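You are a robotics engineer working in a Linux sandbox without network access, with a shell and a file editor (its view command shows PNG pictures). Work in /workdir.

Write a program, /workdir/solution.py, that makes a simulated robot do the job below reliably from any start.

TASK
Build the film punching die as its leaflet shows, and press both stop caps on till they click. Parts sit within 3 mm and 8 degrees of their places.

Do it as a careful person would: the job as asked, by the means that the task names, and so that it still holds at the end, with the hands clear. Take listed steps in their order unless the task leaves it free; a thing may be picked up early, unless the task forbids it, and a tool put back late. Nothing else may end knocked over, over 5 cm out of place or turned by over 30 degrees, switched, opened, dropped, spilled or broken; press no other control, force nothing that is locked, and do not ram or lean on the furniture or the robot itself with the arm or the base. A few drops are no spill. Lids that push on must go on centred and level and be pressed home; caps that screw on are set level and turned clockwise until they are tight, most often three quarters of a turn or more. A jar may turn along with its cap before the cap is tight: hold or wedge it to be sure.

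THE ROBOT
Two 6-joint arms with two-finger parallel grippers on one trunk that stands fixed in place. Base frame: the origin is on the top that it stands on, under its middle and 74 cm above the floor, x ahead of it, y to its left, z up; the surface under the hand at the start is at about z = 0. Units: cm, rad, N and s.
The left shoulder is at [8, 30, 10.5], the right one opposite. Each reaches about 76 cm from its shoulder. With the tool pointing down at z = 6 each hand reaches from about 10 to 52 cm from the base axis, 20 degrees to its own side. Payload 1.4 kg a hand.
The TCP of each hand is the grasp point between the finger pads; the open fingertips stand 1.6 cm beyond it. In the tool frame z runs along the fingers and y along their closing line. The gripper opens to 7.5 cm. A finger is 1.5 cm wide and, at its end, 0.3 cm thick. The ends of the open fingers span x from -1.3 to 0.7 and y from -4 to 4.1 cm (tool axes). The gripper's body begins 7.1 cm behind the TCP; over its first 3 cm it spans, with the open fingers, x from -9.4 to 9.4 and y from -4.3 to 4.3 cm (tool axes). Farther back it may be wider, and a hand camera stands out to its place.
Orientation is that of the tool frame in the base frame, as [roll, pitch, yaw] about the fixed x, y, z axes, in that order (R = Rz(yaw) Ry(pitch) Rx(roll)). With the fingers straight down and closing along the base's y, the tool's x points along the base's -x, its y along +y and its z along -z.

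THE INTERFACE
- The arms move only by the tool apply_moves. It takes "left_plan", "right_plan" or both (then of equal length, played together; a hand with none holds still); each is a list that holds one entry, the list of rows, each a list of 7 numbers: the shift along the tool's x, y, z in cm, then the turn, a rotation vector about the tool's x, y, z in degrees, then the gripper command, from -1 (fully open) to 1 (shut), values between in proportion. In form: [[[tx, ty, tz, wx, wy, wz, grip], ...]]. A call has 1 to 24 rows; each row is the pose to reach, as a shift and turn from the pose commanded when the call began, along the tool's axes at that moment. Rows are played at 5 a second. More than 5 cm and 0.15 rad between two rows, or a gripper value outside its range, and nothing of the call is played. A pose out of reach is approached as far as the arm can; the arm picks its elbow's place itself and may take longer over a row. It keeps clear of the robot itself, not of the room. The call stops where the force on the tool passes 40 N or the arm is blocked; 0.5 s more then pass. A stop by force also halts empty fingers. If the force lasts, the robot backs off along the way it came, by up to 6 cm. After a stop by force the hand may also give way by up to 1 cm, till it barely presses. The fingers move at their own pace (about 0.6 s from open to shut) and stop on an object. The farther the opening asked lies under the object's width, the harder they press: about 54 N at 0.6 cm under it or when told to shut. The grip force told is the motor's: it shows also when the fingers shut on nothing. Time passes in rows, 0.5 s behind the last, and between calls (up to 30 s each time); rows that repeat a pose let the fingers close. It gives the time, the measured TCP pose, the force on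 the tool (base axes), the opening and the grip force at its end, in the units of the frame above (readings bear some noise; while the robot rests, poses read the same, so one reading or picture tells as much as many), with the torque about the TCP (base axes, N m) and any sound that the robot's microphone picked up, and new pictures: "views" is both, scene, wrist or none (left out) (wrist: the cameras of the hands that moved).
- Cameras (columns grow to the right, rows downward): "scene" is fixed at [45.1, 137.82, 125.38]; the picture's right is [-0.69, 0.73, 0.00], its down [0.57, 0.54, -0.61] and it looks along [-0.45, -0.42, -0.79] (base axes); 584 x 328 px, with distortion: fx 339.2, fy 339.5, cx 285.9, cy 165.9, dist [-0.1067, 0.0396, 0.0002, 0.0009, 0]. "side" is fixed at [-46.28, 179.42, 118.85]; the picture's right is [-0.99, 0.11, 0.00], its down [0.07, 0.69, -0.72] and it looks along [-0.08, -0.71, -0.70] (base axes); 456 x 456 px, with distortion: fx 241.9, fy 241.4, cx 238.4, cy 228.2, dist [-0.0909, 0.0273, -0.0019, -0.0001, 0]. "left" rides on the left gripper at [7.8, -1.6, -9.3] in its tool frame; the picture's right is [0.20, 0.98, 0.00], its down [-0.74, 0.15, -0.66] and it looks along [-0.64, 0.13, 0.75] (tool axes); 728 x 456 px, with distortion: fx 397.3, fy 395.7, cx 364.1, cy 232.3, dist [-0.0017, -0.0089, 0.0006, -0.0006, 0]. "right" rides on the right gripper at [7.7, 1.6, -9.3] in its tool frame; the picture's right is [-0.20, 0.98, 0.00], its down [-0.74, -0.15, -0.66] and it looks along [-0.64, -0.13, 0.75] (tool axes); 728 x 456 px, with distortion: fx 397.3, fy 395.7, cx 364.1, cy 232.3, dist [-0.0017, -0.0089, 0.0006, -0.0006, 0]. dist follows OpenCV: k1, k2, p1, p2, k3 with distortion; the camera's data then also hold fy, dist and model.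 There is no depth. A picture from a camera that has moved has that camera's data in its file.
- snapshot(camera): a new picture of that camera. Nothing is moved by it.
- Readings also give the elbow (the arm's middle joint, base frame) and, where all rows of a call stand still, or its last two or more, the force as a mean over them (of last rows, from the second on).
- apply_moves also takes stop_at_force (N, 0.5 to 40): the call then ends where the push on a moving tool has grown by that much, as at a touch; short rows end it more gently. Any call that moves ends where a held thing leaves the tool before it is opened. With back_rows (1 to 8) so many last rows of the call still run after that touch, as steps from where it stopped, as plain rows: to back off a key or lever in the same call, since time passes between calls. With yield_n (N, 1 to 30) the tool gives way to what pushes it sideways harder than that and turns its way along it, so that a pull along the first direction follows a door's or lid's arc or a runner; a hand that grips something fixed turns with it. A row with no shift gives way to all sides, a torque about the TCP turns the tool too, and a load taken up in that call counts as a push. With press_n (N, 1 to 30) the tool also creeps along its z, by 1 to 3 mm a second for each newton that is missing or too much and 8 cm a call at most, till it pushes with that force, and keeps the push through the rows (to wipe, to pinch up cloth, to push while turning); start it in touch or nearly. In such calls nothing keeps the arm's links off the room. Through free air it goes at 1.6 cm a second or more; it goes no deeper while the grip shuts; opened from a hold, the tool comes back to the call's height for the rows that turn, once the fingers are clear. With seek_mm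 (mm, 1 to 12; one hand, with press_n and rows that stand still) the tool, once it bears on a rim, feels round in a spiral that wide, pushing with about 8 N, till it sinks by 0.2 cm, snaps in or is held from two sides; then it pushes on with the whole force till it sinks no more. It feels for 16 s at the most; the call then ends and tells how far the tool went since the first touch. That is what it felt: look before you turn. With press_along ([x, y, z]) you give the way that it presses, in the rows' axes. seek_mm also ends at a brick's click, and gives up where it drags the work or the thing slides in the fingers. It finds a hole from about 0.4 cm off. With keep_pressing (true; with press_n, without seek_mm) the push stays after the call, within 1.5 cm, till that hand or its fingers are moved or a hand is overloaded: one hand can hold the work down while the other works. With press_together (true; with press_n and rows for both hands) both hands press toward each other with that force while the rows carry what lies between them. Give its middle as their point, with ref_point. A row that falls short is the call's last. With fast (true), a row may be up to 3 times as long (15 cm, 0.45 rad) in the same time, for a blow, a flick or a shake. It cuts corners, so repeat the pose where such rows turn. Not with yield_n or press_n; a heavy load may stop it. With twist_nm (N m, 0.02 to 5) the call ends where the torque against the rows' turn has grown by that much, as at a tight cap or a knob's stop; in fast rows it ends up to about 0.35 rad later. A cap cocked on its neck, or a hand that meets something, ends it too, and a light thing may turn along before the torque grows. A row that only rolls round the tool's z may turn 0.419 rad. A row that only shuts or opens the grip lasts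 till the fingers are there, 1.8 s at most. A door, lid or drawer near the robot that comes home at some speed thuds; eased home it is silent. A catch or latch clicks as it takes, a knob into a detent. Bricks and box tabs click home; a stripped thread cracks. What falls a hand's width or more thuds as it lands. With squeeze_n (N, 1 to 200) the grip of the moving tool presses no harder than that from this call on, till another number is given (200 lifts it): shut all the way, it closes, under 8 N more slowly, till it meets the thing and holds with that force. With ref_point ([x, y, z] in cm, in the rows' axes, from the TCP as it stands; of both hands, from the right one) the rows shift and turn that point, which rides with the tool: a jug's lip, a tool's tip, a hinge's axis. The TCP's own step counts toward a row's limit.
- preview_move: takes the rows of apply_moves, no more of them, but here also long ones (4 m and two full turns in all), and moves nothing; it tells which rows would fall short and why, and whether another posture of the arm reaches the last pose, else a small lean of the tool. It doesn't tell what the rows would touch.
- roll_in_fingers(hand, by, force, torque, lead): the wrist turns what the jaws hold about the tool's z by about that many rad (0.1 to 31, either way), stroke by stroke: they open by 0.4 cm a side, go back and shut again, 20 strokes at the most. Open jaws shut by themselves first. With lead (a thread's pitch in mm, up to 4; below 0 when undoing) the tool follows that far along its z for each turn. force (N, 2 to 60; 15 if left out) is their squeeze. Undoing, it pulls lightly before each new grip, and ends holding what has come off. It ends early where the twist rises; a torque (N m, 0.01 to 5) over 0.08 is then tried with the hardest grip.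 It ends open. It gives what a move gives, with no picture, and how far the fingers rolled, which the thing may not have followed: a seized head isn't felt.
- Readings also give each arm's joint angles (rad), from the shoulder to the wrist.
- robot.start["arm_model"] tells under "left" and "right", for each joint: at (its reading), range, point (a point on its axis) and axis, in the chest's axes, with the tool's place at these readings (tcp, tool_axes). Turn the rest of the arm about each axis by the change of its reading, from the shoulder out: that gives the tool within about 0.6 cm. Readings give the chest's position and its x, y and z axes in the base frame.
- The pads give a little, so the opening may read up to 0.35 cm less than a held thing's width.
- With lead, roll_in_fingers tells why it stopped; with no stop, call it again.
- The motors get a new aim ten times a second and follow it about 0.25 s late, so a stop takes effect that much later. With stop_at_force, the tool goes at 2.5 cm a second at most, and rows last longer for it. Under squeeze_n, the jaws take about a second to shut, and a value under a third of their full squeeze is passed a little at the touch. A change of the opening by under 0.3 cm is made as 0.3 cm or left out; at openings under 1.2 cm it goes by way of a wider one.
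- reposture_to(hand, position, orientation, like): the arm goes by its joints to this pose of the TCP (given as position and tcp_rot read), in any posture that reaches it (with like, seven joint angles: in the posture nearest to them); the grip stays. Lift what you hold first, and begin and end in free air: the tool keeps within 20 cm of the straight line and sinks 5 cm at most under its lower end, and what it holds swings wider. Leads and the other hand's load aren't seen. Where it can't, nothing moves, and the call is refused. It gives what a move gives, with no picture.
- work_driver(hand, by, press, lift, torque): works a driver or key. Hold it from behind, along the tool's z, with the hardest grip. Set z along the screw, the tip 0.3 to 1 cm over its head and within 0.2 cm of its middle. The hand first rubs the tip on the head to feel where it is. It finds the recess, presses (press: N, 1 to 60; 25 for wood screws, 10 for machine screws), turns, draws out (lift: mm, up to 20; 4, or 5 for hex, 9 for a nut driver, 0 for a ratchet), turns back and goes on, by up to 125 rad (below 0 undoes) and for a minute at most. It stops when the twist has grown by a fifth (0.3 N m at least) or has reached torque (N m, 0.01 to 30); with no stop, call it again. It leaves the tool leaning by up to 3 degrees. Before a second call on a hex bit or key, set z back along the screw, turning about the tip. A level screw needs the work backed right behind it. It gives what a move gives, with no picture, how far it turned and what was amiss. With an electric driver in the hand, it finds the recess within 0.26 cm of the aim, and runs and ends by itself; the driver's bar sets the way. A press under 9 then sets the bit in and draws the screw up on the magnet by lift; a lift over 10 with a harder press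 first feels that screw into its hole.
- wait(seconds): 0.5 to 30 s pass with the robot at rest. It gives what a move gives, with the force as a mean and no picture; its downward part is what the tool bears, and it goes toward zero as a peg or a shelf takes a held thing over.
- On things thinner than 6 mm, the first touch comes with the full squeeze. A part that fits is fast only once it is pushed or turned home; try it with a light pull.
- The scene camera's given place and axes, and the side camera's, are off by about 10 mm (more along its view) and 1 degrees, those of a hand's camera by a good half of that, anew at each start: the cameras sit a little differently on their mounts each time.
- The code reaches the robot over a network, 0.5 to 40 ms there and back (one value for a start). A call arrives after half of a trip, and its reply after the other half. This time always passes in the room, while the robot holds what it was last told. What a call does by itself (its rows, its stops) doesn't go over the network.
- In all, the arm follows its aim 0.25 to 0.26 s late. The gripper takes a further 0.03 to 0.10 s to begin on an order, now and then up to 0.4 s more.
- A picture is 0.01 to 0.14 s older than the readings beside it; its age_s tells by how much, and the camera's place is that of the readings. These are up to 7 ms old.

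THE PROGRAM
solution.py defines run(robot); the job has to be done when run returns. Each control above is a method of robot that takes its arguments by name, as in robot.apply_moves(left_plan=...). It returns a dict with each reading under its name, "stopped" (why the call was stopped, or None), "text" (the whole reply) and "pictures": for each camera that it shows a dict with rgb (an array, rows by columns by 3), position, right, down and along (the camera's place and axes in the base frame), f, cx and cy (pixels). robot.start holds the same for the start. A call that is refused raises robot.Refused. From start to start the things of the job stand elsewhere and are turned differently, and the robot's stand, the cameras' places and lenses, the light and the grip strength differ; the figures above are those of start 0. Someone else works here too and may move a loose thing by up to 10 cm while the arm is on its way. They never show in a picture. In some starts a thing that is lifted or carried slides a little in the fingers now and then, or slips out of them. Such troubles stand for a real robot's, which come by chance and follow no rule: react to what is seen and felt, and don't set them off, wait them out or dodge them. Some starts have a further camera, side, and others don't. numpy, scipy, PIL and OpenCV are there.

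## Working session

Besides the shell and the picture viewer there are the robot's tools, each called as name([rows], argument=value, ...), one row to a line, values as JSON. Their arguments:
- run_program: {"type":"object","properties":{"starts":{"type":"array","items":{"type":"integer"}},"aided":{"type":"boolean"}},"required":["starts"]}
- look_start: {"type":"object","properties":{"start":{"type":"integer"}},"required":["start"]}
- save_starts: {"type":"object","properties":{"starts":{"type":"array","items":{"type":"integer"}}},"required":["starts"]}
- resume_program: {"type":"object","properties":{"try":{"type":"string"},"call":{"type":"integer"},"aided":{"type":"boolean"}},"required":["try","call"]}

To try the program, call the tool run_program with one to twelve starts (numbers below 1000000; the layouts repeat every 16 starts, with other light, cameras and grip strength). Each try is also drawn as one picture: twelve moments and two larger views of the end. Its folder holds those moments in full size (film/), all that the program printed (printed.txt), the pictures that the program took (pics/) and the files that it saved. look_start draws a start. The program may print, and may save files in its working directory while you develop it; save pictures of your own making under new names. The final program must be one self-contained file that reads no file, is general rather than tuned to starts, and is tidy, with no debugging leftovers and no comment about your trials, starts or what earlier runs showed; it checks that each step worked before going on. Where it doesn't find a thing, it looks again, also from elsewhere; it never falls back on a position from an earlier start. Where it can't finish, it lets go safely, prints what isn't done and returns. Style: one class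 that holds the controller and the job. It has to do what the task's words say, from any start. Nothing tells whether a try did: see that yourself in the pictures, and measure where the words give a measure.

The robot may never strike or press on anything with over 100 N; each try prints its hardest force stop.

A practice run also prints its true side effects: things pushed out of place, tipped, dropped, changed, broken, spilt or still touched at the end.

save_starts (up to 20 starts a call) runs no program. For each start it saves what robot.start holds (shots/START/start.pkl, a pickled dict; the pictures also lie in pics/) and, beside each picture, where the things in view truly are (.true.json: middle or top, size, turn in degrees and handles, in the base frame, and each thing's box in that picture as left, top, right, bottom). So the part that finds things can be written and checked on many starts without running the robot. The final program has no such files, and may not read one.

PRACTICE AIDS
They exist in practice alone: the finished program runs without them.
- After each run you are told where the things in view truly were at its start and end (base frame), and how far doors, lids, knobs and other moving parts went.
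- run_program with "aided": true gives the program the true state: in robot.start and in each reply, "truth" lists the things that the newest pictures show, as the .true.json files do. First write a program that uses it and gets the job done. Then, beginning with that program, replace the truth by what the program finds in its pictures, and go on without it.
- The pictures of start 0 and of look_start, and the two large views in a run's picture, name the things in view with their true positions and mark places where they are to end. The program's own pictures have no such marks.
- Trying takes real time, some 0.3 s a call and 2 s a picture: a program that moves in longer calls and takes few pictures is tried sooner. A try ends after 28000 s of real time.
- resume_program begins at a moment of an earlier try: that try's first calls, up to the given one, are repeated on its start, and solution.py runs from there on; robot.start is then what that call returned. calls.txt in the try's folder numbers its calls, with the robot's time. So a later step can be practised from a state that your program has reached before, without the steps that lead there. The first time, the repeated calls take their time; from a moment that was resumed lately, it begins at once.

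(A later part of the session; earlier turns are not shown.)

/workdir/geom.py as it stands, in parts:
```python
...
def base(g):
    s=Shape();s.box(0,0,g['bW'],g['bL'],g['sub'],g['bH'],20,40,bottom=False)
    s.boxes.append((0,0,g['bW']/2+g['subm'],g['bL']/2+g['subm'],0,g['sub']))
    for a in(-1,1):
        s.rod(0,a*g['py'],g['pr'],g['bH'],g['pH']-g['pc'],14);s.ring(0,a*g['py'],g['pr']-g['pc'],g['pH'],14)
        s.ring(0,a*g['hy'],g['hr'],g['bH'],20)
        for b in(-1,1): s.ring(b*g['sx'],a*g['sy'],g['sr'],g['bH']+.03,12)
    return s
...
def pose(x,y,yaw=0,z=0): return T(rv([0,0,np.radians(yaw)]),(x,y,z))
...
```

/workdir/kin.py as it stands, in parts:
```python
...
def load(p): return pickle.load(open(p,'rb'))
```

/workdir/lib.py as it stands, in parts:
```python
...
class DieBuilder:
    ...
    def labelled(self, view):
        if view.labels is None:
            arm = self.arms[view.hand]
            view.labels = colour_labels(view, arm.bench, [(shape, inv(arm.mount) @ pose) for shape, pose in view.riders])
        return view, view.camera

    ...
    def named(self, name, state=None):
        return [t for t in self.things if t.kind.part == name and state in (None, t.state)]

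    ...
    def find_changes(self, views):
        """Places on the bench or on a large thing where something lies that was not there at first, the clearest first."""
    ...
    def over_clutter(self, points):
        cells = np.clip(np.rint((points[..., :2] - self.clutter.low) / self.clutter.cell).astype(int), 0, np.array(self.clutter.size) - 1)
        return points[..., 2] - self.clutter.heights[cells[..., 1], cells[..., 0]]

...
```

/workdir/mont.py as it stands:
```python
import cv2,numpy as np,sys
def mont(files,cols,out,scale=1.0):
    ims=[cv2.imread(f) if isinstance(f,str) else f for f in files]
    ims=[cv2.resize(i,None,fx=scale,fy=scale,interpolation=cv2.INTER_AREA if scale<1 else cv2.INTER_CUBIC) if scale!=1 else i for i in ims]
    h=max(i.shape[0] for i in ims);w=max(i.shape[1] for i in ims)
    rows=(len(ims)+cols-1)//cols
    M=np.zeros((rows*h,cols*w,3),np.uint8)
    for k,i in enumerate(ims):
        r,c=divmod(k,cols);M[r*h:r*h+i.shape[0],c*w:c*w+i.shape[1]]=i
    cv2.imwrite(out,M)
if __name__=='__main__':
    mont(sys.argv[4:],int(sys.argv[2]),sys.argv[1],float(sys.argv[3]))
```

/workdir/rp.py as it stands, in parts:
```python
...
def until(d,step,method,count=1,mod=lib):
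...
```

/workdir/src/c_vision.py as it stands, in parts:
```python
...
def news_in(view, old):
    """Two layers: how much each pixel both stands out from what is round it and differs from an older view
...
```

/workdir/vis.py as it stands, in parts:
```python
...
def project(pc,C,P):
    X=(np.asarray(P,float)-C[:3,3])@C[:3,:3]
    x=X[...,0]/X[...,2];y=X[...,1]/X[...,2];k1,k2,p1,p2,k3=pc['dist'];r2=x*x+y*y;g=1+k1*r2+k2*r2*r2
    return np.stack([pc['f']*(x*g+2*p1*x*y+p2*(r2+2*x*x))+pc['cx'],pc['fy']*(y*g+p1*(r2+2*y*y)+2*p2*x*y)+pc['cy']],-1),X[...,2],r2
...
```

```bash
cd /workdir; cat src/c_vision.py src/d_arm.py; cat t48.py t47.py t46.py rp.py
```

```text
# ---------------------------------------------------------------- fitting edges

PEAKS = 4


def new_view(picture):
    """A picture without its lens distortion."""
    lens = np.array([(picture["f"], 0, picture["cx"]), (0, picture.get("fy", picture["f"]), picture["cy"]), (0, 0, 1)])
    maps = cv2.initUndistortRectifyMap(lens, np.array(picture.get("dist", np.zeros(5)), float), None, lens, picture["rgb"].shape[1::-1], cv2.CV_32FC1)
    axes = Rotation.from_matrix(np.array([picture["right"], picture["down"], picture["along"]]).T).as_matrix()
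    return Bag(rgb=cv2.remap(picture["rgb"].astype(np.float32), *maps, cv2.INTER_CUBIC, borderMode=cv2.BORDER_REPLICATE), lens=lens,
               given=frame(axes, picture["position"]))


def project(view, camera, points):
    """Pixels of points, and whether they are in the picture."""
    local = (points - camera[:3, 3]) @ camera[:3, :3] @ view.lens.T
    pixels = local[..., :2] / np.maximum(local[..., 2:], 1e-3)
    return pixels, (local[..., 2] > 1) & (pixels > 4).all(-1) & (pixels < np.array(view.rgb.shape[1::-1]) - 5).all(-1)


def sample(image, pixels, how=cv2.INTER_LINEAR):
    return cv2.remap(image, pixels.astype(np.float32), None, how, borderMode=cv2.BORDER_REPLICATE)


def in_sight(view, camera, points, blockers, owners=()):
    """Which points a camera sees past the blockers and past the shapes that the points belong to."""
    seen = project(view, camera, points)[1]
    for shapes, margin in ((blockers, 0.06), (owners, -0.02)):
        for shape, pose in shapes:
            seen[seen] = ~hidden(shape, pose, camera[:3, 3], points[seen], margin)
    return seen


def edge_profiles(view, camera, movers, blockers, origin, reach):
    """For each edge sample in sight: how a twist about origin shifts it across its edge, and the
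    places and strengths of the picture's clearest edges along that line."""
    points, ways = [], []
    for shape, pose in movers:
        local = edge_samples(shape, carry(inv(pose), camera[:3, 3]))
        points.append(carry(pose, local[0]))
        ways.append(local[1] @ pose[:3, :3].T)
    points, ways = np.vstack(points), np.vstack(ways)
    seen = in_sight(view, camera, points, blockers, movers)
    points, ways = points[seen], ways[seen]
    steps = np.arange(-2 * reach - 4, 2 * reach + 5) * 0.5
    if not len(points):
        return np.zeros((0, 6)), np.zeros((0, PEAKS)), np.zeros((0, PEAKS))
    pixels = project(view, camera, points)[0]
    slopes = np.stack([(project(view, camera, points + 0.01 * axis)[0] - pixels) / 0.01 for axis in np.eye(3)], -1)
    along = unit((slopes @ ways[:, :, None])[..., 0])
    across = np.c_[-along[:, 1], along[:, 0]]
    pull = (across[:, None] @ slopes)[:, 0]
    jacobian = np.c_[pull @ origin[:3, :3], np.cross(points - origin[:3, 3], pull) @ origin[:3, :3]]
    colour = sum(sample(view.rgb, (pixels + k * along)[:, None] + steps[:, None] * across[:, None], cv2.INTER_CUBIC) for k in (-1, 0, 1)) / 3
    slope = norm(colour[:, 4:] - colour[:, :-4] + colour[:, 3:-1] - colour[:, 1:-3]) / 3
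    before, here, after = slope[:, :-2], slope[:, 1:-1], slope[:, 2:]
    contrast = here / (0.02 * norm(colour[:, 3:-3]) + 2.5)
    strength = np.where((here >= before) & (here > after), np.clip(np.log(contrast + 1e-3) / 2 + 0.25, 0, 1), 0)
    place = steps[3:-3] + 0.25 * np.clip((before - after) / np.minimum(before - 2 * here + after, -1e-6), -1, 1)
    best = np.argsort(-strength, 1)[:, :PEAKS]
    return jacobian, np.take_along_axis(place, best, 1), np.take_along_axis(strength, best, 1)


def fit(sights, origin, spread, seed=0):
    """Moves shapes together till their edges lie on those of the pictures.

    sights are (view, camera pose, movers, blockers), the last two lists of (shape, pose); spread is how far
    the movers may be off (six standard deviations about origin). Gives the move, the twist x that it
    is, its information matrix, the count of edge samples and the share of them that found an edge.
    """
    random = np.random.default_rng(seed)
    prior = np.diag(1 / np.square(spread))
    x = np.zeros(6)

    def measure(reach):
        move = origin @ untwist(x) @ inv(origin)
        rows = [edge_profiles(view, camera, [(shape, move @ pose) for shape, pose in movers], blockers, move @ origin, reach)
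                for view, camera, movers, blockers in sights]
        return [np.vstack(part) for part in zip(*rows)]

    def settle(starts, widths):
        """Runs all starts downhill at once on the edges found, and gives the best."""
        pairs = (jacobian[:, :, None] * jacobian[:, None]).reshape(-1, 36)
        for width in widths:
            miss = place - (starts @ jacobian.T)[..., None]
            match = strength * np.exp(-0.5 * np.square(miss / width))
            weight = match / (match.sum(-1, keepdims=True) + 0.15) / max(0.5, width) ** 2
            info = (weight.sum(-1) @ pairs).reshape(-1, 6, 6)
            slope = (weight * miss).sum(-1) @ jacobian - (x + starts) @ prior
            starts = starts + np.linalg.solve(info + prior, slope[..., None])[..., 0]
        match = np.sqrt(strength) * np.exp(-0.5 * np.square((place - (starts @ jacobian.T)[..., None]) / 0.7))
        best = (match.max(-1).sum(-1) - 0.5 * np.square((x + starts) / spread).sum(-1)).argmax()
        return starts[best], info[best], np.minimum(1.4 * match[best].max(-1), 1).mean()

    failed = Bag(move=np.eye(4), x=np.zeros(6), info=np.zeros((6, 6)), count=0, share=0.0)
    jacobian = measure(2)[0]
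    if len(jacobian) < 12:
        return failed
    scale = np.clip(np.sqrt(np.mean(np.square(jacobian * spread).sum(1))), 1, 25)
    for scale in (scale, max(1, scale / 3), 0):
        jacobian, place, strength = measure(int(2.5 * scale) + 4)
        if len(jacobian) < 12:
            return failed
        starts = np.zeros((60 if scale else 1, 6))
        if scale:
            cover = inv(prior + jacobian.T @ jacobian / (len(jacobian) * (1.5 * scale) ** 2))
            starts[1:] = random.standard_normal((len(starts) - 1, 6)) @ np.linalg.cholesky(cover).T
        step, info, share = settle(starts, np.geomspace(max(1.0, 0.45 * scale), 0.7, 7))
        x = x + step
    return Bag(move=origin @ untwist(x) @ inv(origin), x=x, info=info, count=len(place), share=share)


# ---------------------------------------------------------------- finding things by their colour

COLOURS = ("bench", "pale", "dark", "yellow", "red", "other")


def bench_colour(views):
    logs = np.log(np.concatenate([cv2.blur(view.rgb, (3, 3))[:200:4, ::4].reshape(-1, 3) for view in views]).clip(0) + 8)
    blue = (logs[:, 2] - logs[:, 0] > 0.25) & (logs[:, 2] - logs[:, 1] > 0.05)
    return np.median(logs[blue] if blue.any() else logs, 0)


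def colour_labels(view, bench, blockers):
    """For each pixel 1 + its index in COLOURS, or 0 where the blockers (in the camera's frame) hide it."""
    logs = np.log(np.maximum(cv2.GaussianBlur(view.rgb, (0, 0), 0.8), 0) + 8) - bench.astype(np.float32)
    red, green, blue = np.moveaxis(logs, -1, 0)
    warm, light = red - blue, logs.mean(-1)
    plain = (np.abs(warm) < 0.1) & (np.abs(light) < 0.6)
    light -= np.median(light[plain]) if plain.mean() > 0.05 else 0
    labels = np.select([red - green > 0.9, (warm > 1.1) & (green - blue > 0.55), (light < -1.1) | (light < -0.33) & (warm > 0.12),
                        (warm > 0.25) & (red - green > 0.08), (warm < 0.25) & (green - blue < 0.14)], [5, 4, 3, 2, 1], 6).astype(np.uint8)
    rows, columns = np.mgrid[0:labels.shape[0]:4, 0:labels.shape[1]:4] + 1.5
    rays = 13 * np.c_[columns.ravel(), rows.ravel(), np.ones(rows.size)] @ inv(view.lens).T
    mask = np.any([hidden(shape, pose, np.zeros(3), 1.3 * rays) for shape, pose in blockers], 0).reshape(rows.shape).astype(np.uint8)
    labels[cv2.resize(cv2.dilate(mask, None), labels.shape[::-1], interpolation=cv2.INTER_NEAREST) > 0] = 0
    return labels


def new_grid(low, high, cell):
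    return Bag(low=np.array(low, float), cell=cell, size=tuple(int(n) for n in np.subtract(high, low) / cell))


def from_above(view, camera, image, grid, z):
    """An image of a view laid onto a grid at height z (rows along y, columns along x)."""
    back = inv(camera)
    plane = np.array([(grid.cell, 0, grid.low[0]), (0, grid.cell, grid.low[1]), (0, 0, z), (0, 0, 1)])
    warp = view.lens @ back[:3] @ plane
    out = cv2.warpPerspective(image, warp, grid.size, flags=cv2.INTER_LINEAR | cv2.WARP_INVERSE_MAP)
    depth = warp[2, 0] * np.arange(grid.size[0]) + warp[2, 1] * np.arange(grid.size[1])[:, None] + warp[2, 2]
    out[(depth < 1) | (depth > 60)] = 0
    return out


def colour_map(sights, colour, grid, z, glare=0.0):
    """From 1, where all views that see a cell show this colour, to -1; 0 where none sees it.
    Glare makes any colour pale, so pale may be given a part of a vote."""
    worth = np.zeros((len(COLOURS) + 1, 2), np.float32)
    worth[1:, 1], worth[COLOURS.index("pale") + 1, 0], worth[COLOURS.index(colour) + 1, 0] = 1, glare, 1
    total = sum(from_above(view, camera, worth[view.labels], grid, z) for view, camera in sights)
    return (2 * total[..., 0] - total[..., 1]) / np.maximum(total[..., 1], 1)


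def find_outline(chart, grid, outline, turns, most=4, least=0.9):
    """Where an outline covers a patch of a colour map and no more: (score up to 2, x, y, yaw), best first."""
    radius = norm(outline).max()
    half = int((radius + 1) / grid.cell) + 1
    rim = cv2.getStructuringElement(cv2.MORPH_ELLIPSE, (2 * max(2, int(0.5 / grid.cell)) + 1,) * 2)
    span = np.pi / 2 if turns == 4 else np.pi
    yaws = np.linspace(0, span, int(span * min(radius / 0.2, 10)), endpoint=False) if turns else [0.0]
    best, angle = np.full(chart.shape, -2, np.float32), np.zeros(chart.shape)
    for yaw in yaws:
        inside = np.zeros((2 * half + 1,) * 2, np.uint8)
        corners = outline @ flat(0, 0, yaw)[:2, :2].T / grid.cell
        corners -= 0.4 * unit(corners)
        cv2.fillConvexPoly(inside, np.rint((corners + half) * 16).astype(np.int32), 1, shift=4)
        ring = cv2.dilate(inside, rim) - inside
        score = cv2.filter2D(chart, -1, inside / inside.sum() - ring / ring.sum(), borderType=cv2.BORDER_CONSTANT)
        angle[score > best] = yaw
        best = np.maximum(best, score)
    found = []
    while len(found) < most and best.max() > least:
        row, column = np.unravel_index(best.argmax(), best.shape)
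        found.append((best[row, column], *(grid.low + grid.cell * np.array([column, row])), angle[row, column]))
        cv2.circle(best, (int(column), int(row)), int(0.8 * radius / grid.cell) + 2, -2, -1)
    return found


def news_in(view, old):
    """Two layers: how much each pixel both stands out from what is round it and differs from an older view
    from the same station, and whether both views see past the hand there."""
    plane, size = np.eye(4)[:, [0, 1, 3]], view.labels.shape[::-1]
    warp = old.lens @ inv(old.camera)[:3] @ plane @ inv(view.lens @ inv(view.camera)[:3] @ plane)
    now, then = (np.log(np.maximum(cv2.GaussianBlur(v.rgb, (0, 0), 1.0), 0) + 8) for v in (view, old))
    then = cv2.warpPerspective(then, warp, size, flags=cv2.INTER_LINEAR | cv2.WARP_INVERSE_MAP, borderMode=cv2.BORDER_REPLICATE)
    valid = (view.labels > 0) & (cv2.warpPerspective(old.labels, warp, size, flags=cv2.INTER_NEAREST | cv2.WARP_INVERSE_MAP) > 0)
    then += np.median((now - then)[valid], 0)
    new = np.maximum(now - cv2.dilate(then, np.ones((5, 5))), cv2.erode(then, np.ones((5, 5))) - now).max(-1)
    odd = np.abs(now - cv2.medianBlur((40 * now).astype(np.uint8), 41) / 40).max(-1)
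    return np.dstack([np.clip(10 * np.minimum(new, odd) - 0.7, 0, 1) * valid, valid]).astype(np.float32)


def paint(grid, image, outline, pose, value):
    corners = carry(pose, np.c_[outline, np.zeros(len(outline))])[:, :2]
    cv2.fillConvexPoly(image, np.rint((corners - grid.low) / grid.cell).astype(np.int32), value)


# ---------------------------------------------------------------- arm model

JOINTS = [0, 1, 3, 4, 5, 6]
# An arm's errors: each joint's offset, its sag for each N m, and a twist of the hand on its flange.
USUAL_ERRORS = np.r_[np.zeros(6), np.array([0, 0.15, 0.15, 0.8, 0.8, 0]) * DEG, np.zeros(6)]
ERROR_SPREAD = np.r_[np.full(6, 2.5 * DEG), np.array([0.01, 0.15, 0.15, 0.5, 0.5, 0.01]) * DEG, np.full(3, 0.3), np.full(3, 0.3 * DEG)]
JOINT_PLAY = np.array([0.1, 0.1, 0.1, 0.15, 0.15, 0.15]) * DEG


def new_arm(start, hand):
    model, chest = start["arm_model"][hand], np.array(start["chest position"])
    axes = unit(np.array(model["axis"])[JOINTS])
    low, high = np.array(model["range"])[JOINTS].T
    tool = frame(Rotation.from_matrix(np.array(model["tool_axes"]).T).as_matrix(), np.array(model["tcp"]) + chest)
    return Bag(zero=np.array(model["at"])[JOINTS], low=low, high=high, axes=axes, points=np.array(model["point"])[JOINTS] + chest,
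               crosses=np.cross(np.eye(3), axes[:, None]), tool=tool, errors=USUAL_ERRORS.copy())


def forward(arm, joints):
    """Tool pose, joint axes and points on them, for one set of joint angles or for many."""
    joints = np.asarray(joints, float)
    turn = np.broadcast_to(np.eye(3), joints.shape[:-1] + (3, 3))
    place, axes, points = np.zeros(joints.shape[:-1] + (3,)), [], []
    for k in range(6):
        axes.append(turn @ arm.axes[k])
        points.append(turn @ arm.points[k] + place)
        angle = (joints[..., k] - arm.zero[k])[..., None, None]
        turn = turn @ (np.eye(3) + np.sin(angle) * arm.crosses[k] + (1 - np.cos(angle)) * arm.crosses[k] @ arm.crosses[k])
        place = points[-1] - turn @ arm.points[k]
    pose = np.zeros(joints.shape[:-1] + (4, 4))
    pose[..., :3, :3], pose[..., :3, 3], pose[..., 3, 3] = turn, place, 1
    return pose @ arm.tool, np.stack(axes, -2), np.stack(points, -2)


def inverse(arm, goal, joints=None, low=None, high=None):
    """Joint angles for one tool pose or for many, and how far each stays off (cm)."""
    low, high = (arm.low, arm.high) if low is None else (low, high)
    if joints is None:
        heading = np.arctan2(goal[..., 1, 3] - arm.points[0, 1], goal[..., 0, 3] - arm.points[0, 0])
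        roll = (heading - np.arctan2(goal[..., 1, 1], goal[..., 0, 1]) + np.pi / 2 + np.pi) % (2 * np.pi) - np.pi
        joints = np.zeros(heading.shape + (6,)) + (0, 0.5, 1.6, 1.0, 1.57, 0)
        joints[..., 0], joints[..., 5] = heading * arm.axes[0, 2], np.clip(-roll * np.sign(arm.axes[5, 2]), -2, 2)
    joints = np.zeros(goal.shape[:-2] + (6,)) + joints
    for _ in range(25):
        pose, axes, points = forward(arm, joints)
        turn = turn_of(goal[..., :3, :3] @ np.swapaxes(pose[..., :3, :3], -1, -2))
        miss = np.concatenate([goal[..., :3, 3] - pose[..., :3, 3], 20 * turn], -1)
        if norm(miss).max() < 1e-3:
            break
        slopes = np.concatenate([np.cross(axes, pose[..., None, :3, 3] - points), 20 * axes], -1)
        step = np.linalg.solve(slopes @ np.swapaxes(slopes, -1, -2) + np.eye(6), slopes @ miss[..., None])[..., 0]
        joints = np.clip(joints + step / np.maximum(1, np.abs(step).max(-1, keepdims=True) / 0.4), low, high)
    return joints, norm(miss)


def gravity(arm, joints):
    """About the torques (N m) that the arm's own weight puts on its joints."""
    pose, axes, points = forward(arm, joints)
    middles = (points[..., 1:5, :] + points[..., 2:, :]) / 2
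    centres = np.concatenate([middles, (pose @ (-3.0, 0, -10, 1))[..., None, :3]], -2)
    weights = np.triu(np.ones((6, 6)))[:, 1:] * (14.7, 9.8, 4.4, 3.9, 7.8)
    levers = weights @ centres - weights.sum(1)[:, None] * points
    return (np.cross(levers, -UP) * axes).sum(-1) / 100


def true_tool(arm, joints, errors=None, torques=None):
    """Where the tool is when the joints read so."""
    errors = arm.errors if errors is None else errors
    torques = gravity(arm, joints) if torques is None else torques
    return forward(arm, joints + errors[:6] + errors[6:12] * torques)[0] @ untwist(errors[12:])


def joints_for(arm, goal, joints=None):
    """What the joints must read for the tool to be at one pose or many, and how far it stays off."""
    bias = arm.errors[:6] + arm.errors[6:12] * gravity(arm, arm.zero if joints is None else joints)
    goal = goal @ inv(untwist(arm.errors[12:]))
    true, miss = inverse(arm, goal, None if joints is None else joints + bias, arm.low + bias - 0.02, arm.high + bias + 0.02)
    joints = true - arm.errors[:6] - arm.errors[6:12] * gravity(arm, true - bias)
    return joints, miss + 30 * np.maximum(0, np.maximum(arm.low - joints, joints - arm.high).max(-1))


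def play_about(arm, joints, origin):
    """Covariance of the twist about origin that the joints' play causes."""
    _, axes, points = forward(arm, joints)
    effect = np.c_[np.cross(axes, origin[:3, 3] - points) @ origin[:3, :3], axes @ origin[:3, :3]] * JOINT_PLAY[:, None]
    return effect.T @ effect + np.diag(np.square([0.02] * 3 + [0.03 * DEG] * 3))


def new_sighting(arm, view, camera, mark, pose, info):
    """A mark's pose as one picture shows it, with its weights."""
    cover = inv(info + np.diag(1 / np.square([3, 3, 3, 0.3, 0.3, 0.3]))) + play_about(arm, view.joints, pose)
    return Bag(hand=view.hand, joints=view.joints, torques=gravity(arm, view.joints), mark=mark, seen=inv(camera) @ pose,
               weights=inv(np.linalg.cholesky(cover)), miss=0.0)


def calibrate(arms, sightings):
    """Fits the arms' errors and the places of the marks (things that lie flat) to all sightings."""
    marks = list({id(s.mark): s.mark for s in sightings}.values())
    index = {id(mark): k for k, mark in enumerate(marks)}
    size = len(USUAL_ERRORS)
    groups = []
    for k, hand in enumerate(HANDS):
        own = [s for s in sightings if s.hand == hand]
        if own:
            groups.append(Bag(arm=arms[hand], own=own, span=slice(k * size, (k + 1) * size), marks=[index[id(s.mark)] for s in own],
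                              **{name: np.array([getattr(s, name) for s in own]) for name in ("joints", "torques", "seen", "weights")}))

    def misses(x):
        poses = np.array([flat(*place) for place in x[2 * size:].reshape(-1, 3)])
        seen = [true_tool(g.arm, g.joints, x[g.span], g.torques) @ g.arm.mount @ g.seen for g in groups]
        return np.vstack([(g.weights @ twist(inv(pose) @ poses[g.marks])[..., None])[..., 0] for g, pose in zip(groups, seen)])

    x = np.concatenate([arms[hand].errors for hand in HANDS] + [(*mark.pose[:2, 3], yaw_of(mark.pose)) for mark in marks])
    usual = np.r_[USUAL_ERRORS, USUAL_ERRORS, x[2 * size:]]
    prior = np.diag(1 / np.square(np.r_[ERROR_SPREAD, ERROR_SPREAD, np.full(3 * len(marks), 30.0)]))
    for _ in range(12):
        miss = misses(x)
        slopes = np.stack([(misses(x + 1e-5 * way) - miss).ravel() / 1e-5 for way in np.eye(len(x))], 1)
        scale = max(4.0, 1.5 * np.median(norm(miss)))
        weight = np.repeat(1 / (1 + np.square(norm(miss) / scale)), 6)
        normal = slopes.T @ (slopes * weight[:, None]) + prior
        step = np.linalg.solve(normal, prior @ (usual - x) - slopes.T @ (weight * miss.ravel()))
        x = x + step
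        if step @ normal @ step < 0.5:
            break
    for sighting, miss in zip([s for g in groups for s in g.own], norm(misses(x))):
        sighting.miss = miss
    for g in groups:
        g.arm.errors = x[g.span]
    for mark, place in zip(marks, x[2 * size:].reshape(-1, 3)):
        mark.pose = flat(*place)
from rp import *
from mont import mont
d='runs/054_start337'
B,(views,)=until(d,0,'find_changes',2)
ims=[]
for p in np.array([(25.2,41.4,.4),(22.1,38.7,.4)])+(0,0,0):
    off=B.base.pose[:2,3]-(27.5,10.5);p=p+np.r_[off,0];print(p,'over clutter',B.over_clutter(p*(1,1,0)))
    for v in views:
        px,ok=project(v,v.camera,p[None])
        if ok[0] and v.older:
            x,y=px[0].astype(int);N=news_in(B.labelled(v)[0],B.labelled(v.older)[0])
            sl=np.s_[max(y-40,0):y+40,max(x-40,0):x+40]
            print(v.hand,x,y,N[sl][...,0].sum().round(),N[y,x,1])
            im=np.zeros((80,160,3),'u1');c=v.rgb[sl].clip(0,255)[...,::-1];im[:c.shape[0],:c.shape[1]]=c;im[:c.shape[0],80:80+c.shape[1],:2]=255*N[sl]*(1,.3);ims.append(cv2.resize(im,None,fx=2,fy=2))
mont(ims,4,'v/a.png',1)
"""hover and landing offsets of multi-tap entries"""
import sys,glob,re,numpy as np
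least=int(sys.argv[1])
for pat in sys.argv[2:]:
  for f in sorted(glob.glob(f'runs/{pat}*/log.txt')):
    taps=[];last=None;pend=None
    for l in open(f):
        if ' PLAN ' in l and 'none' not in l: plan=re.sub(r'\[.*?\]|cost \S+|grasp.*','',l).split();taps=[];pend=None
        if 'PICKED' in l: taps=[];pend=None
        if ' offset ' in l:
            o=np.array(re.search(r'offset \[(.*?)\]',l)[1].split(),float)
            if pend is not None: taps.append((pend,o));pend=None
            last=o
        if 'press 10 ' in l: pend=last
        if ('ENTERED' in l or 'not go in' in l):
            if len(taps)>=least: print(f.split('/')[1],*plan[1:],len(taps),' '.join('(%d,%d>%d,%d)'%tuple(np.rint(100*np.r_[a[:2],b[:2]])) for a,b in taps[:8]))
            taps=[]
"""share of the hold fits, per part, from logs"""
import sys,glob,re,collections,numpy as np
D=collections.defaultdict(list)
for pat in sys.argv[1:]:
  for f in glob.glob(f'runs/{pat}*/log.txt'):
    L=open(f).read().split('\n');held=None;first=False;cur=[]
    for l in L:
        if ' PLAN ' in l and 'none' not in l: name=re.search(r'PLAN (.*?) \[',l)[1]
        if 'PICKED' in l: held=name;first=True;cur=[]
        if 'HEIGHT' in l or 'SETBACK' in l or 'SET DOWN' in l: held=None
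        if held and ('fit '+held+' (') in l: cur.append((float(re.search(r'\) (\S+)/',l)[1]),int(l.split('/')[-1]),l))
        if held and ' offset ' in l and cur:
            D[held].append((cur[0][0],max(c[0] for c in cur),cur[0][1],first,f.split('/')[1],l.split()[0],re.search(r'hold (\(.*?\))',l)[1]));first=False;cur=[]
for k,v in D.items():
    a=np.array([x[0] for x in v]);b=np.array([x[1] for x in v])
    print(k,len(v),'near pct',np.percentile(a,[0,1,5,25,50]).round(2),'best',np.percentile(b,[0,1,5,25,50]).round(2),'count',np.percentile([x[2] for x in v],[5,50]))
    if k in('square punch','window punch','pilot punch','dowel','cap','spring'):
        for x in sorted([x for x in v if x[3]])[:5]: print('     ',x)
"""replay a run from a checkpoint up to a call; gives the builder and the last view"""
import sys,pickle,glob; from lib import *; import lib
from rec import *
np.set_printoptions(precision=2,suppress=True,linewidth=200)
OFF=[0,-30,-10,-30,-40,0,-20,-40,-40,-40,-10,-30,-10,-30,-40,-30]
class Stop(BaseException): pass
def until(d,step,method,count=1,mod=lib):
    n,B=pickle.load(open(f'{d}/ck_{step}.pkl','rb'))
    for t in B.things: t.kind=KINDS[t.name]
    R=Replay(d)
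    import re,os
    n0=0 if os.path.exists(d+'/ck_0.pkl') else int(re.search(r'\[(\d+)',open(d+'/log.txt').read())[1])
    for _ in range(n-n0): next(R.it)
    R.n=n;B.robot=R;got=[]
    g=getattr(B,method)
    def w(*a,**k):
        got.append(a)
        if len(got)>=count: raise Stop()
        return g(*a,**k)
    setattr(B,method,w)
    try: B.install(*STEPS[step])
    except Stop: pass
    delattr(B,method)
    return B,got[-1]
def truth_at(d,n):
    for i,c in enumerate(calls(d)):
        if i==n: return c[2].get('truth')
```

```bash
cd /workdir; cat rec.py; grep -n "STEP\|SEARCH\|CHANGES\|SETBACK\|PLAN\|PUT ASIDE\|SET DOWN\|IDENT\|THINGS" runs/054_start337/log.txt | cut -c1-220
```

```text
"""recorder and replayer of robot calls"""
import pickle,time,numpy as np
class Recorder:
    def __init__(s,robot,path='calls.pkl'):
        s._r=robot;s.start=robot.start;s.Refused=robot.Refused;s.f=open(path,'wb');pickle.dump(robot.start,s.f);s.n=0;s.last={};s.time=0
    def __getattr__(s,name):
        def call(**k):
            try: r=getattr(s._r,name)(**k)
            except s.Refused as e: r=e
            s.n+=1;pickle.dump((name,k,r if isinstance(r,dict) else str(r)),s.f);s.f.flush()
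            if not isinstance(r,dict): raise r
            s.last=r;s.time=r.get('time_s',s.time)
            return r
        return call
class End(BaseException): pass
def calls(d):
    f=open(d+'/calls.pkl','rb');yield pickle.load(f)
    while True:
        try: yield pickle.load(f)
        except EOFError: return
class Replay:
    class Refused(Exception): pass
    def __init__(s,d,strict=False): s.it=calls(d);s.start=next(s.it);s.n=0;s.strict=strict
    def __getattr__(s,name):
        def call(**k):
            while True:
                c=next(s.it,None);s.n+=1
                if c is None: raise End('end of record')
                if c[0]==name: break
                if c[0]=='preview_move': continue
                raise End(f'call {s.n}: {name} asked, {c[0]} recorded')
            if isinstance(c[2],str): raise s.Refused(c[2])
            return c[2]
        return call
1:[28] THINGS [('guide plate', 'loose', [13.3, 7.3]), ('top plate', 'loose', [41.5, 14.3]), ('die plate', 'loose', [34.9, 37.7]), ('rack', 'fixed', [27.5, -8.7]), ('base', 'fixed', [28.0, 11.8]), ('dowel', 'loose', [24.8
3:[28] STEP 0 dowel t=50 real 83
4:[30] PLAN dowel [24.82 -6.33] left cost 1.6 pitch 0.35 grasp 163 163 
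316:[248] SETBACK the dowel does not go in
317:[250] PUT ASIDE
318:[251] SET DOWN
325:[265] PLAN dowel [13.98 15.88] left cost 0.7 pitch 0.35 grasp 3 163 
438:[352] SETBACK the dowel does not go in
439:[354] PUT ASIDE
440:[355] SET DOWN
447:[370] PLAN dowel [23.87 41.9 ] left cost 1.0 pitch 0.35 grasp 19 131 
465:[373] SETBACK the dowel is not where it was seen
466:[377] PLAN dowel [ 25.   -11.14] left cost 2.5 pitch 0.35 grasp 171 163 
773:[592] SETBACK the dowel does not go in
774:[594] PUT ASIDE
775:[595] SET DOWN
782:[610] PLAN dowel [14.02 15.93] left cost 0.9 pitch 0.35 grasp 3 163 
1095:[832] SETBACK the dowel does not go in
1096:[834] PUT ASIDE
1097:[835] SET DOWN
1105:[852] PLAN dowel [23.93 41.77] left cost 1.1 pitch 0.35 grasp 187 131 
1123:[856] SETBACK the dowel is not where it was seen
1124:[858] SEARCH dowel 0
1125:[867] CHANGES [array([ 59.52, -17.9 ,   0.  ])]
1126:[874] IDENTIFIED [ 59.52 -17.9    0.  ] nothing TRUE [22.1, 38.7, 0.4] yaw -61.0 tilt 90
1127:[874] THINGS [('spring', 'loose', [37.2, -2.1])]
1128:[874] SEARCH dowel 1
1129:[902] CHANGES []
1130:[902] THINGS [('spring', 'loose', [37.2, -2.1])]
1131:[902] SEARCH dowel 2
1132:[931] CHANGES []
1133:[931] THINGS [('spring', 'loose', [37.2, -2.1])]
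1134:[931] SEARCH dowel 3
1135:[959] CHANGES []
1136:[959] THINGS [('spring', 'loose', [37.2, -2.1])]
1137:[959] SEARCH dowel 4
1138:[986] CHANGES []
1139:[986] THINGS [('dowel', 'loose', [21.2, 39.6])]
1140:[988] PLAN dowel [21.21 39.61] left cost 1.2 pitch 0.35 grasp 43 163 
1158:[992] SETBACK the dowel is not where it was seen
```

```bash
cd /workdir; cat > t48.py <<'EOF'
from rp import *
from mont import mont
d='runs/054_start337'
G=GRASPS['dowel'];G.costs=G.costs-5*(G.pitches==-.35) if len(sys.argv)>1 else G.costs-5*(G.pitches==.35)
B,(views,)=until(d,0,'find_changes',2)
pickle.dump((B.things,B.arms,B.clutter,B.blanks,views),open('/tmp/s337.pkl','wb'))
ims=[]
for p in np.array([(25.2,41.4,.4),(22.1,38.7,.4)])+(0,0,0):
    off=B.base.pose[:2,3]-(27.5,10.5);p=p+np.r_[off,0];print(p,'over clutter',B.over_clutter(p*(1,1,0)))
    for v in views:
        px,ok=project(v,v.camera,p[None])
        if ok[0] and v.older:
            x,y=px[0].astype(int);N=news_in(B.labelled(v)[0],B.labelled(v.older)[0])
            sl=np.s_[max(y-40,0):y+40,max(x-40,0):x+40]
            print(v.hand,x,y,N[sl][...,0].sum().round(),N[y,x,1])
            im=np.zeros((80,160,3),'u1');c=v.rgb[sl].clip(0,255)[...,::-1];im[:c.shape[0],:c.shape[1]]=c;im[:c.shape[0],80:80+c.shape[1],:2]=255*N[sl]*(1,.3);ims.append(cv2.resize(im,None,fx=2,fy=2))
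mont(ims,4,'v/a.png',1)
EOF
timeout 550 python3 t48.py 2>&1 | tail -20
```

```text
Trying again: the dowel does not go in.
Trying again: the dowel does not go in.
Trying again: the dowel is not where it was seen.
Trying again: the dowel does not go in.
Trying again: the dowel does not go in.
Trying again: the dowel is not where it was seen.
[25.73 42.71  0.4 ] over clutter 9.0
left 365 324 0.0 0.0
left 388 431 0.0 0.0
left 68 105 1172.0 1.0
left 221 185 1077.0 1.0
right 157 255 523.0 1.0
[22.63 40.01  0.4 ] over clutter 9.0
left 402 325 0.0 0.0
left 417 417 0.0 0.0
left 69 154 1411.0 1.0
left 194 218 1234.0 1.0
right 175 269 522.0 1.0
```

View /workdir/v/a.png

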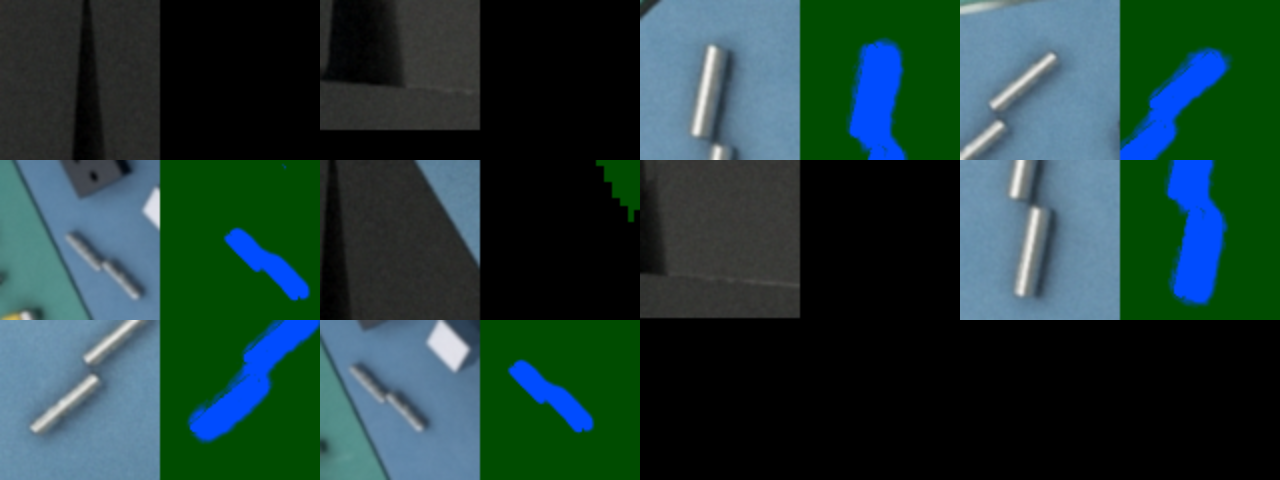

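```bash
cd /workdir; cat > t49.py <<'EOF'
from rp import *
things,arms,clutter,blanks,views=pickle.load(open('/tmp/s337.pkl','rb'))
B=DieBuilder.__new__(DieBuilder);B.things,B.arms,B.clutter,B.blanks=things,arms,clutter,blanks;B.base=B.named('base')[0]
print('blanks',blanks);print(B.find_changes(views));B.blanks=[];print(B.find_changes(views))
EOF
python3 t49.py; ls runs | awk -F_ '{print $1}' | uniq -c | tail -30; for r in 02 03 04 05; do cat runs/${r}*/log.txt 2>/dev/null; done | grep " PLAN " | grep -v none | sed -E 's/.*PLAN ([a-z ]+) \[.*\] (left|right) cost \S+ pitch (\S+).*/\1 \3/' | sort | uniq -c | awk '{printf "%s; ", $0}' | sed 's/  */ /g'
```

```text
blanks [array([23.87, 41.9 ]), array([23.93, 41.77]), array([ 59.52, -17.9 ])]
[]
[array([23.63, 41.19,  0.  ])]
      1 025
      6 026
      4 027
      4 028
      1 029
      8 030
     12 031
      8 032
     12 033
      1 034
      1 035
     12 036
      1 037
      1 038
      1 039
      1 040
      8 041
     12 042
      1 043
      1 044
      1 045
     12 046
     12 047
      1 048
      1 049
      6 050
      1 051
     12 052
      2 053
      9 054
 35 cap -0.00; 20 cap -0.17; 13 cap -0.35; 1 cap -0.55; 160 cap 0.00; 4 cap 0.17; 4 cap 0.35; 34 die plate -0.00; 9 die plate -0.17; 14 die plate -0.35; 159 die plate 0.00; 12 die plate 0.17; 5 die plate 0.35; 1 die plate 0.55; 53 dowel -0.00; 5 dowel -0.17; 7 dowel -0.35; 237 dowel 0.00; 2 dowel 0.17; 18 dowel 0.35; 28 guide plate -0.00; 15 guide plate -0.17; 15 guide plate -0.35; 1 guide plate -0.55; 161 guide plate 0.00; 15 guide plate 0.17; 10 guide plate 0.35; 3 guide plate 0.55; 2 lying cap -0.17; 1 lying cap -0.35; 3 lying cap -0.62; 1 lying cap 0.00; 25 lying dowel -0.62; 6 lying dowel 0.00; 2 lying dowel 0.17; 1 lying pilot punch -0.17; 6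 lying pilot punch -0.62; 20 lying pilot punch 0.00; 1 lying pilot punch 0.17; 1 lying pilot punch 0.35; 10 lying spring -0.62; 5 lying spring 0.00; 1 lying spring 0.17; 3 lying square punch -0.17; 5 lying square punch -0.62; 2 lying square punch 0.00; 15 pilot punch -0.00; 9 pilot punch -0.17; 4 pilot punch -0.35; 2 pilot punch -0.55; 91 pilot punch 0.00; 6 pilot punch 0.17; 5 pilot punch 0.35; 2 pilot punch 0.55; 33 spring -0.00; 23 spring -0.17; 11 spring -0.35; 2 spring -0.55; 162 spring 0.00; 4 spring 0.17; 5 spring 0.35; 1 spring 0.55; 13 square punch -0.00; 4 square punch -0.17; 13 square punch -0.35; 8 square punch -0.55; 108 square punch 0.00; 16 square punch 0.35; 10 square punch 0.55; 16 top plate -0.00; 5 top plate -0.17; 1 top plate -0.35; 3 top plate -0.55; 87 top plate 0.00; 18 top plate 0.17; 6 top plate 0.35; 1 top plate 0.55; 1 upturned cap -0.62; 4 upturned die plate 0.00; 2 upturned die plate 0.17; 1 upturned guide plate -0.17; 2 upturned guide plate -0.35; 1 upturned guide plate -0.55; 9 upturned guide plate 0.00; 1 upturned guide plate 0.17; 2 upturned pilot punch -0.62; 16 window punch -0.00; 13 window punch -0.17; 3 window punch -0.35; 2 window punch -0.55; 75 window punch 0.00; 9 window punch 0.17; 6 window punch 0.35; 
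```

```bash
cd /workdir; python3 t47.py 4 054 | cut -c1-260; echo; python3 t47.py 5 03 04 050 051 053| cut -c1-240 | head -60
```

```text
054_start336 die plate left pitch 0.00 9 (-1,-2>-12,12) (5,5>0,18) (7,1>-7,16) (3,10>-7,19) (-1,0>0,5) (-5,13>2,12) (-1,8>-5,15) (5,8>2,11)
054_start337 dowel left pitch 0.35 14 (1,0>7,-9) (-3,1>11,-14) (1,2>11,-13) (-2,2>8,-7) (1,2>12,-12) (-5,-1>7,-10) (-4,-2>25,-11) (-1,6>11,-9)
054_start337 dowel left pitch 0.35 4 (6,4>18,-10) (-1,-1>11,-16) (0,1>27,-53) (20,11>52,-29)
054_start337 dowel left pitch 0.35 14 (1,0>9,-10) (0,2>10,-10) (-3,-2>12,-15) (2,0>22,-11) (2,3>9,-9) (0,-1>14,-17) (0,1>22,-16) (-4,0>13,-16)
054_start337 dowel left pitch 0.35 14 (-1,-6>12,-16) (-2,-6>21,-31) (12,-13>18,-17) (-6,-4>10,-18) (5,0>16,-18) (5,1>19,-17) (-2,0>20,-17) (0,-3>17,-18)
054_start340 dowel left pitch 0.35 14 (-1,1>1,1) (4,-3>16,-16) (2,-1>10,-11) (-3,-2>10,-15) (0,1>9,-10) (1,8>9,-13) (-3,3>9,-12) (1,0>16,-18)
054_start340 dowel left pitch 0.35 14 (-7,-9>-14,-37) (1,-32>-16,-46) (-2,-24>-21,-44) (-15,-21>-18,-34) (-10,-20>-25,-52) (0,-33>-29,-54) (-8,-31>-30,-34) (-7,-33>-31,-62)
054_start340 dowel left pitch 0.35 5 (4,-5>20,-27) (19,-18>26,-45) (4,-23>28,-48) (12,-20>104,-135) (16,-13>106,-155)
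054_start341 pilot punch left pitch 0.35 14 (1,2>22,-24) (9,3>0,9) (1,-4>10,-23) (1,-2>20,-26) (2,-7>15,-23) (10,4>21,-20) (-2,-3>15,-24) (-3,-4>7,-15)
054_start343 dowel left pitch 0.35 14 (0,-6>14,-15) (3,-4>17,-19) (0,1>18,-21) (5,0>15,-19) (5,0>21,-18) (-3,-3>-2,-6) (12,0>21,-13) (-1,11>14,-9)
054_start343 dowel left pitch 0.35 4 (-6,-1>15,-17) (-1,7>9,-4) (-3,10>-10,-14) (-3,10>11,-7)
054_start344 dowel left pitch 0.35 14 (6,-5>20,-24) (-2,-5>14,-23) (-2,-10>19,-22) (-11,-7>4,-26) (5,-6>28,-17) (-9,-8>2,-22) (7,-1>25,-19) (9,-5>23,-27)
054_start344 dowel left pitch 0.35 14 (2,-3>15,-22) (8,-3>30,-21) (1,-27>33,-53) (2,-14>28,-47) (13,-15>34,-39) (-2,-20>23,-46) (11,-16>38,-39) (12,-14>33,-45)

030_start208 window punch left pitch 0.00 10 (5,-4>6,-6) (-6,4>-13,26) (-1,-2>9,-14) (6,8>5,13) (-4,9>7,-1) (-4,5>-10,23) (-7,-6>-6,-8) (-7,0>-14,10)
030_start211 dowel right pitch 0.00 14 (-6,-12>-2,-5) (6,18>5,16) (1,-1>-1,-6) (5,5>9,10) (-9,-1>-7,-2) (5,13>-1,-4) (13,13>8,12) (0,-14>1,-8)
030_start211 window punch left pitch -0.17 5 (3,0>5,2) (-6,1>3,8) (0,-6>4,1) (-7,-12>1,-3) (-1,-19>7,-13)
030_start212 top plate left pitch 0.00 5 (4,1>-13,-12) (11,2>2,5) (16,4>-6,1) (18,-2>7,-6) (18,4>37,5)
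031_start211 guide plate left pitch -0.17 6 (-2,-2>19,16) (2,-4>13,12) (5,2>19,25) (-5,4>22,28) (-2,-3>31,31) (2,-7>5,-5)
031_start223 window punch right pitch -0.17 14 (0,-5>10,-10) (2,22>1,24) (2,4>-22,32) (-3,7>4,9) (-2,-3>4,-5) (-1,9>3,8) (0,-9>3,-11) (-5,11>0,16)
031_start230 top plate left pitch 0.00 7 (2,-3>0,-2) (-12,5>-16,-2) (0,0>8,8) (-24,-9>-27,-11) (-27,-5>-28,6) (1,-2>-14,-9) (15,-3>40,12)
033_start237 top plate right pitch 0.35 6 (0,21>7,16) (40,-16>29,-16) (12,0>3,3) (20,0>21,1) (33,0>22,1) (-7,-1>-9,1)
036_start240 top plate left pitch 0.00 6 (8,1>-7,1) (20,0>6,9) (18,-1>3,6) (21,-2>19,2) (25,-3>24,9) (-19,5>-43,-5)
036_start246 top plate left pitch 0.00 6 (2,1>26,1) (-5,-4>-8,-4) (11,6>-6,-12) (-1,1>-1,4) (-23,-8>-31,-4) (7,0>15,3)
036_start248 window punch right pitch 0.00 7 (4,-6>10,-10) (3,-2>20,-15) (5,-4>1,-6) (2,7>3,8) (-4,-1>10,-14) (-16,11>-10,9) (21,6>24,-8)
036_start250 window punch left pitch 0.00 7 (-2,3>-1,-5) (-2,4>8,-14) (-5,23>-12,19) (11,1>11,25) (3,15>5,18) (-3,1>-1,14) (5,-1>6,-10)
046_start288 top plate left pitch 0.00 10 (-7,0>-17,-5) (3,13>3,9) (6,7>0,26) (4,-2>9,-1) (-3,8>1,9) (21,1>1,13) (18,2>17,4) (-11,-6>4,-3)
046_start291 window punch left pitch 0.00 8 (1,2>3,13) (-1,1>2,19) (3,-11>5,-9) (-10,-3>-23,-18) (2,-14>7,-12) (5,-19>3,-22) (7,-7>-1,-2) (8,-32>-11,-33)
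046_start291 spring right pitch -0.17 9 (2,-5>-6,28) (-6,28>-77,135) (3,4>27,-55) (-18,-2>39,-65) (4,-14>51,-65) (4,-17>44,-71) (-2,4>26,-66) (12,6>31,-61)
047_start275 window punch left pitch 0.00 9 (-14,-11>3,-2) (-9,-1>-19,-15) (8,-7>4,-10) (-12,11>5,23) (8,7>13,13) (2,-3>-14,-17) (2,-8>2,-5) (-4,-6>-15,-19)
047_start283 window punch left pitch 0.00 5 (3,-4>1,-4) (-1,-4>-3,-4) (4,5>1,-2) (-8,14>0,18) (7,-18>8,-16)
053_start335 window punch right pitch 0.00 9 (1,-6>-3,-4) (4,-8>4,-8) (5,8>2,10) (-10,-20>-3,-20) (-3,3>-7,14) (-20,-16>-16,-14) (3,-15>2,-16) (10,11>3,15)
```

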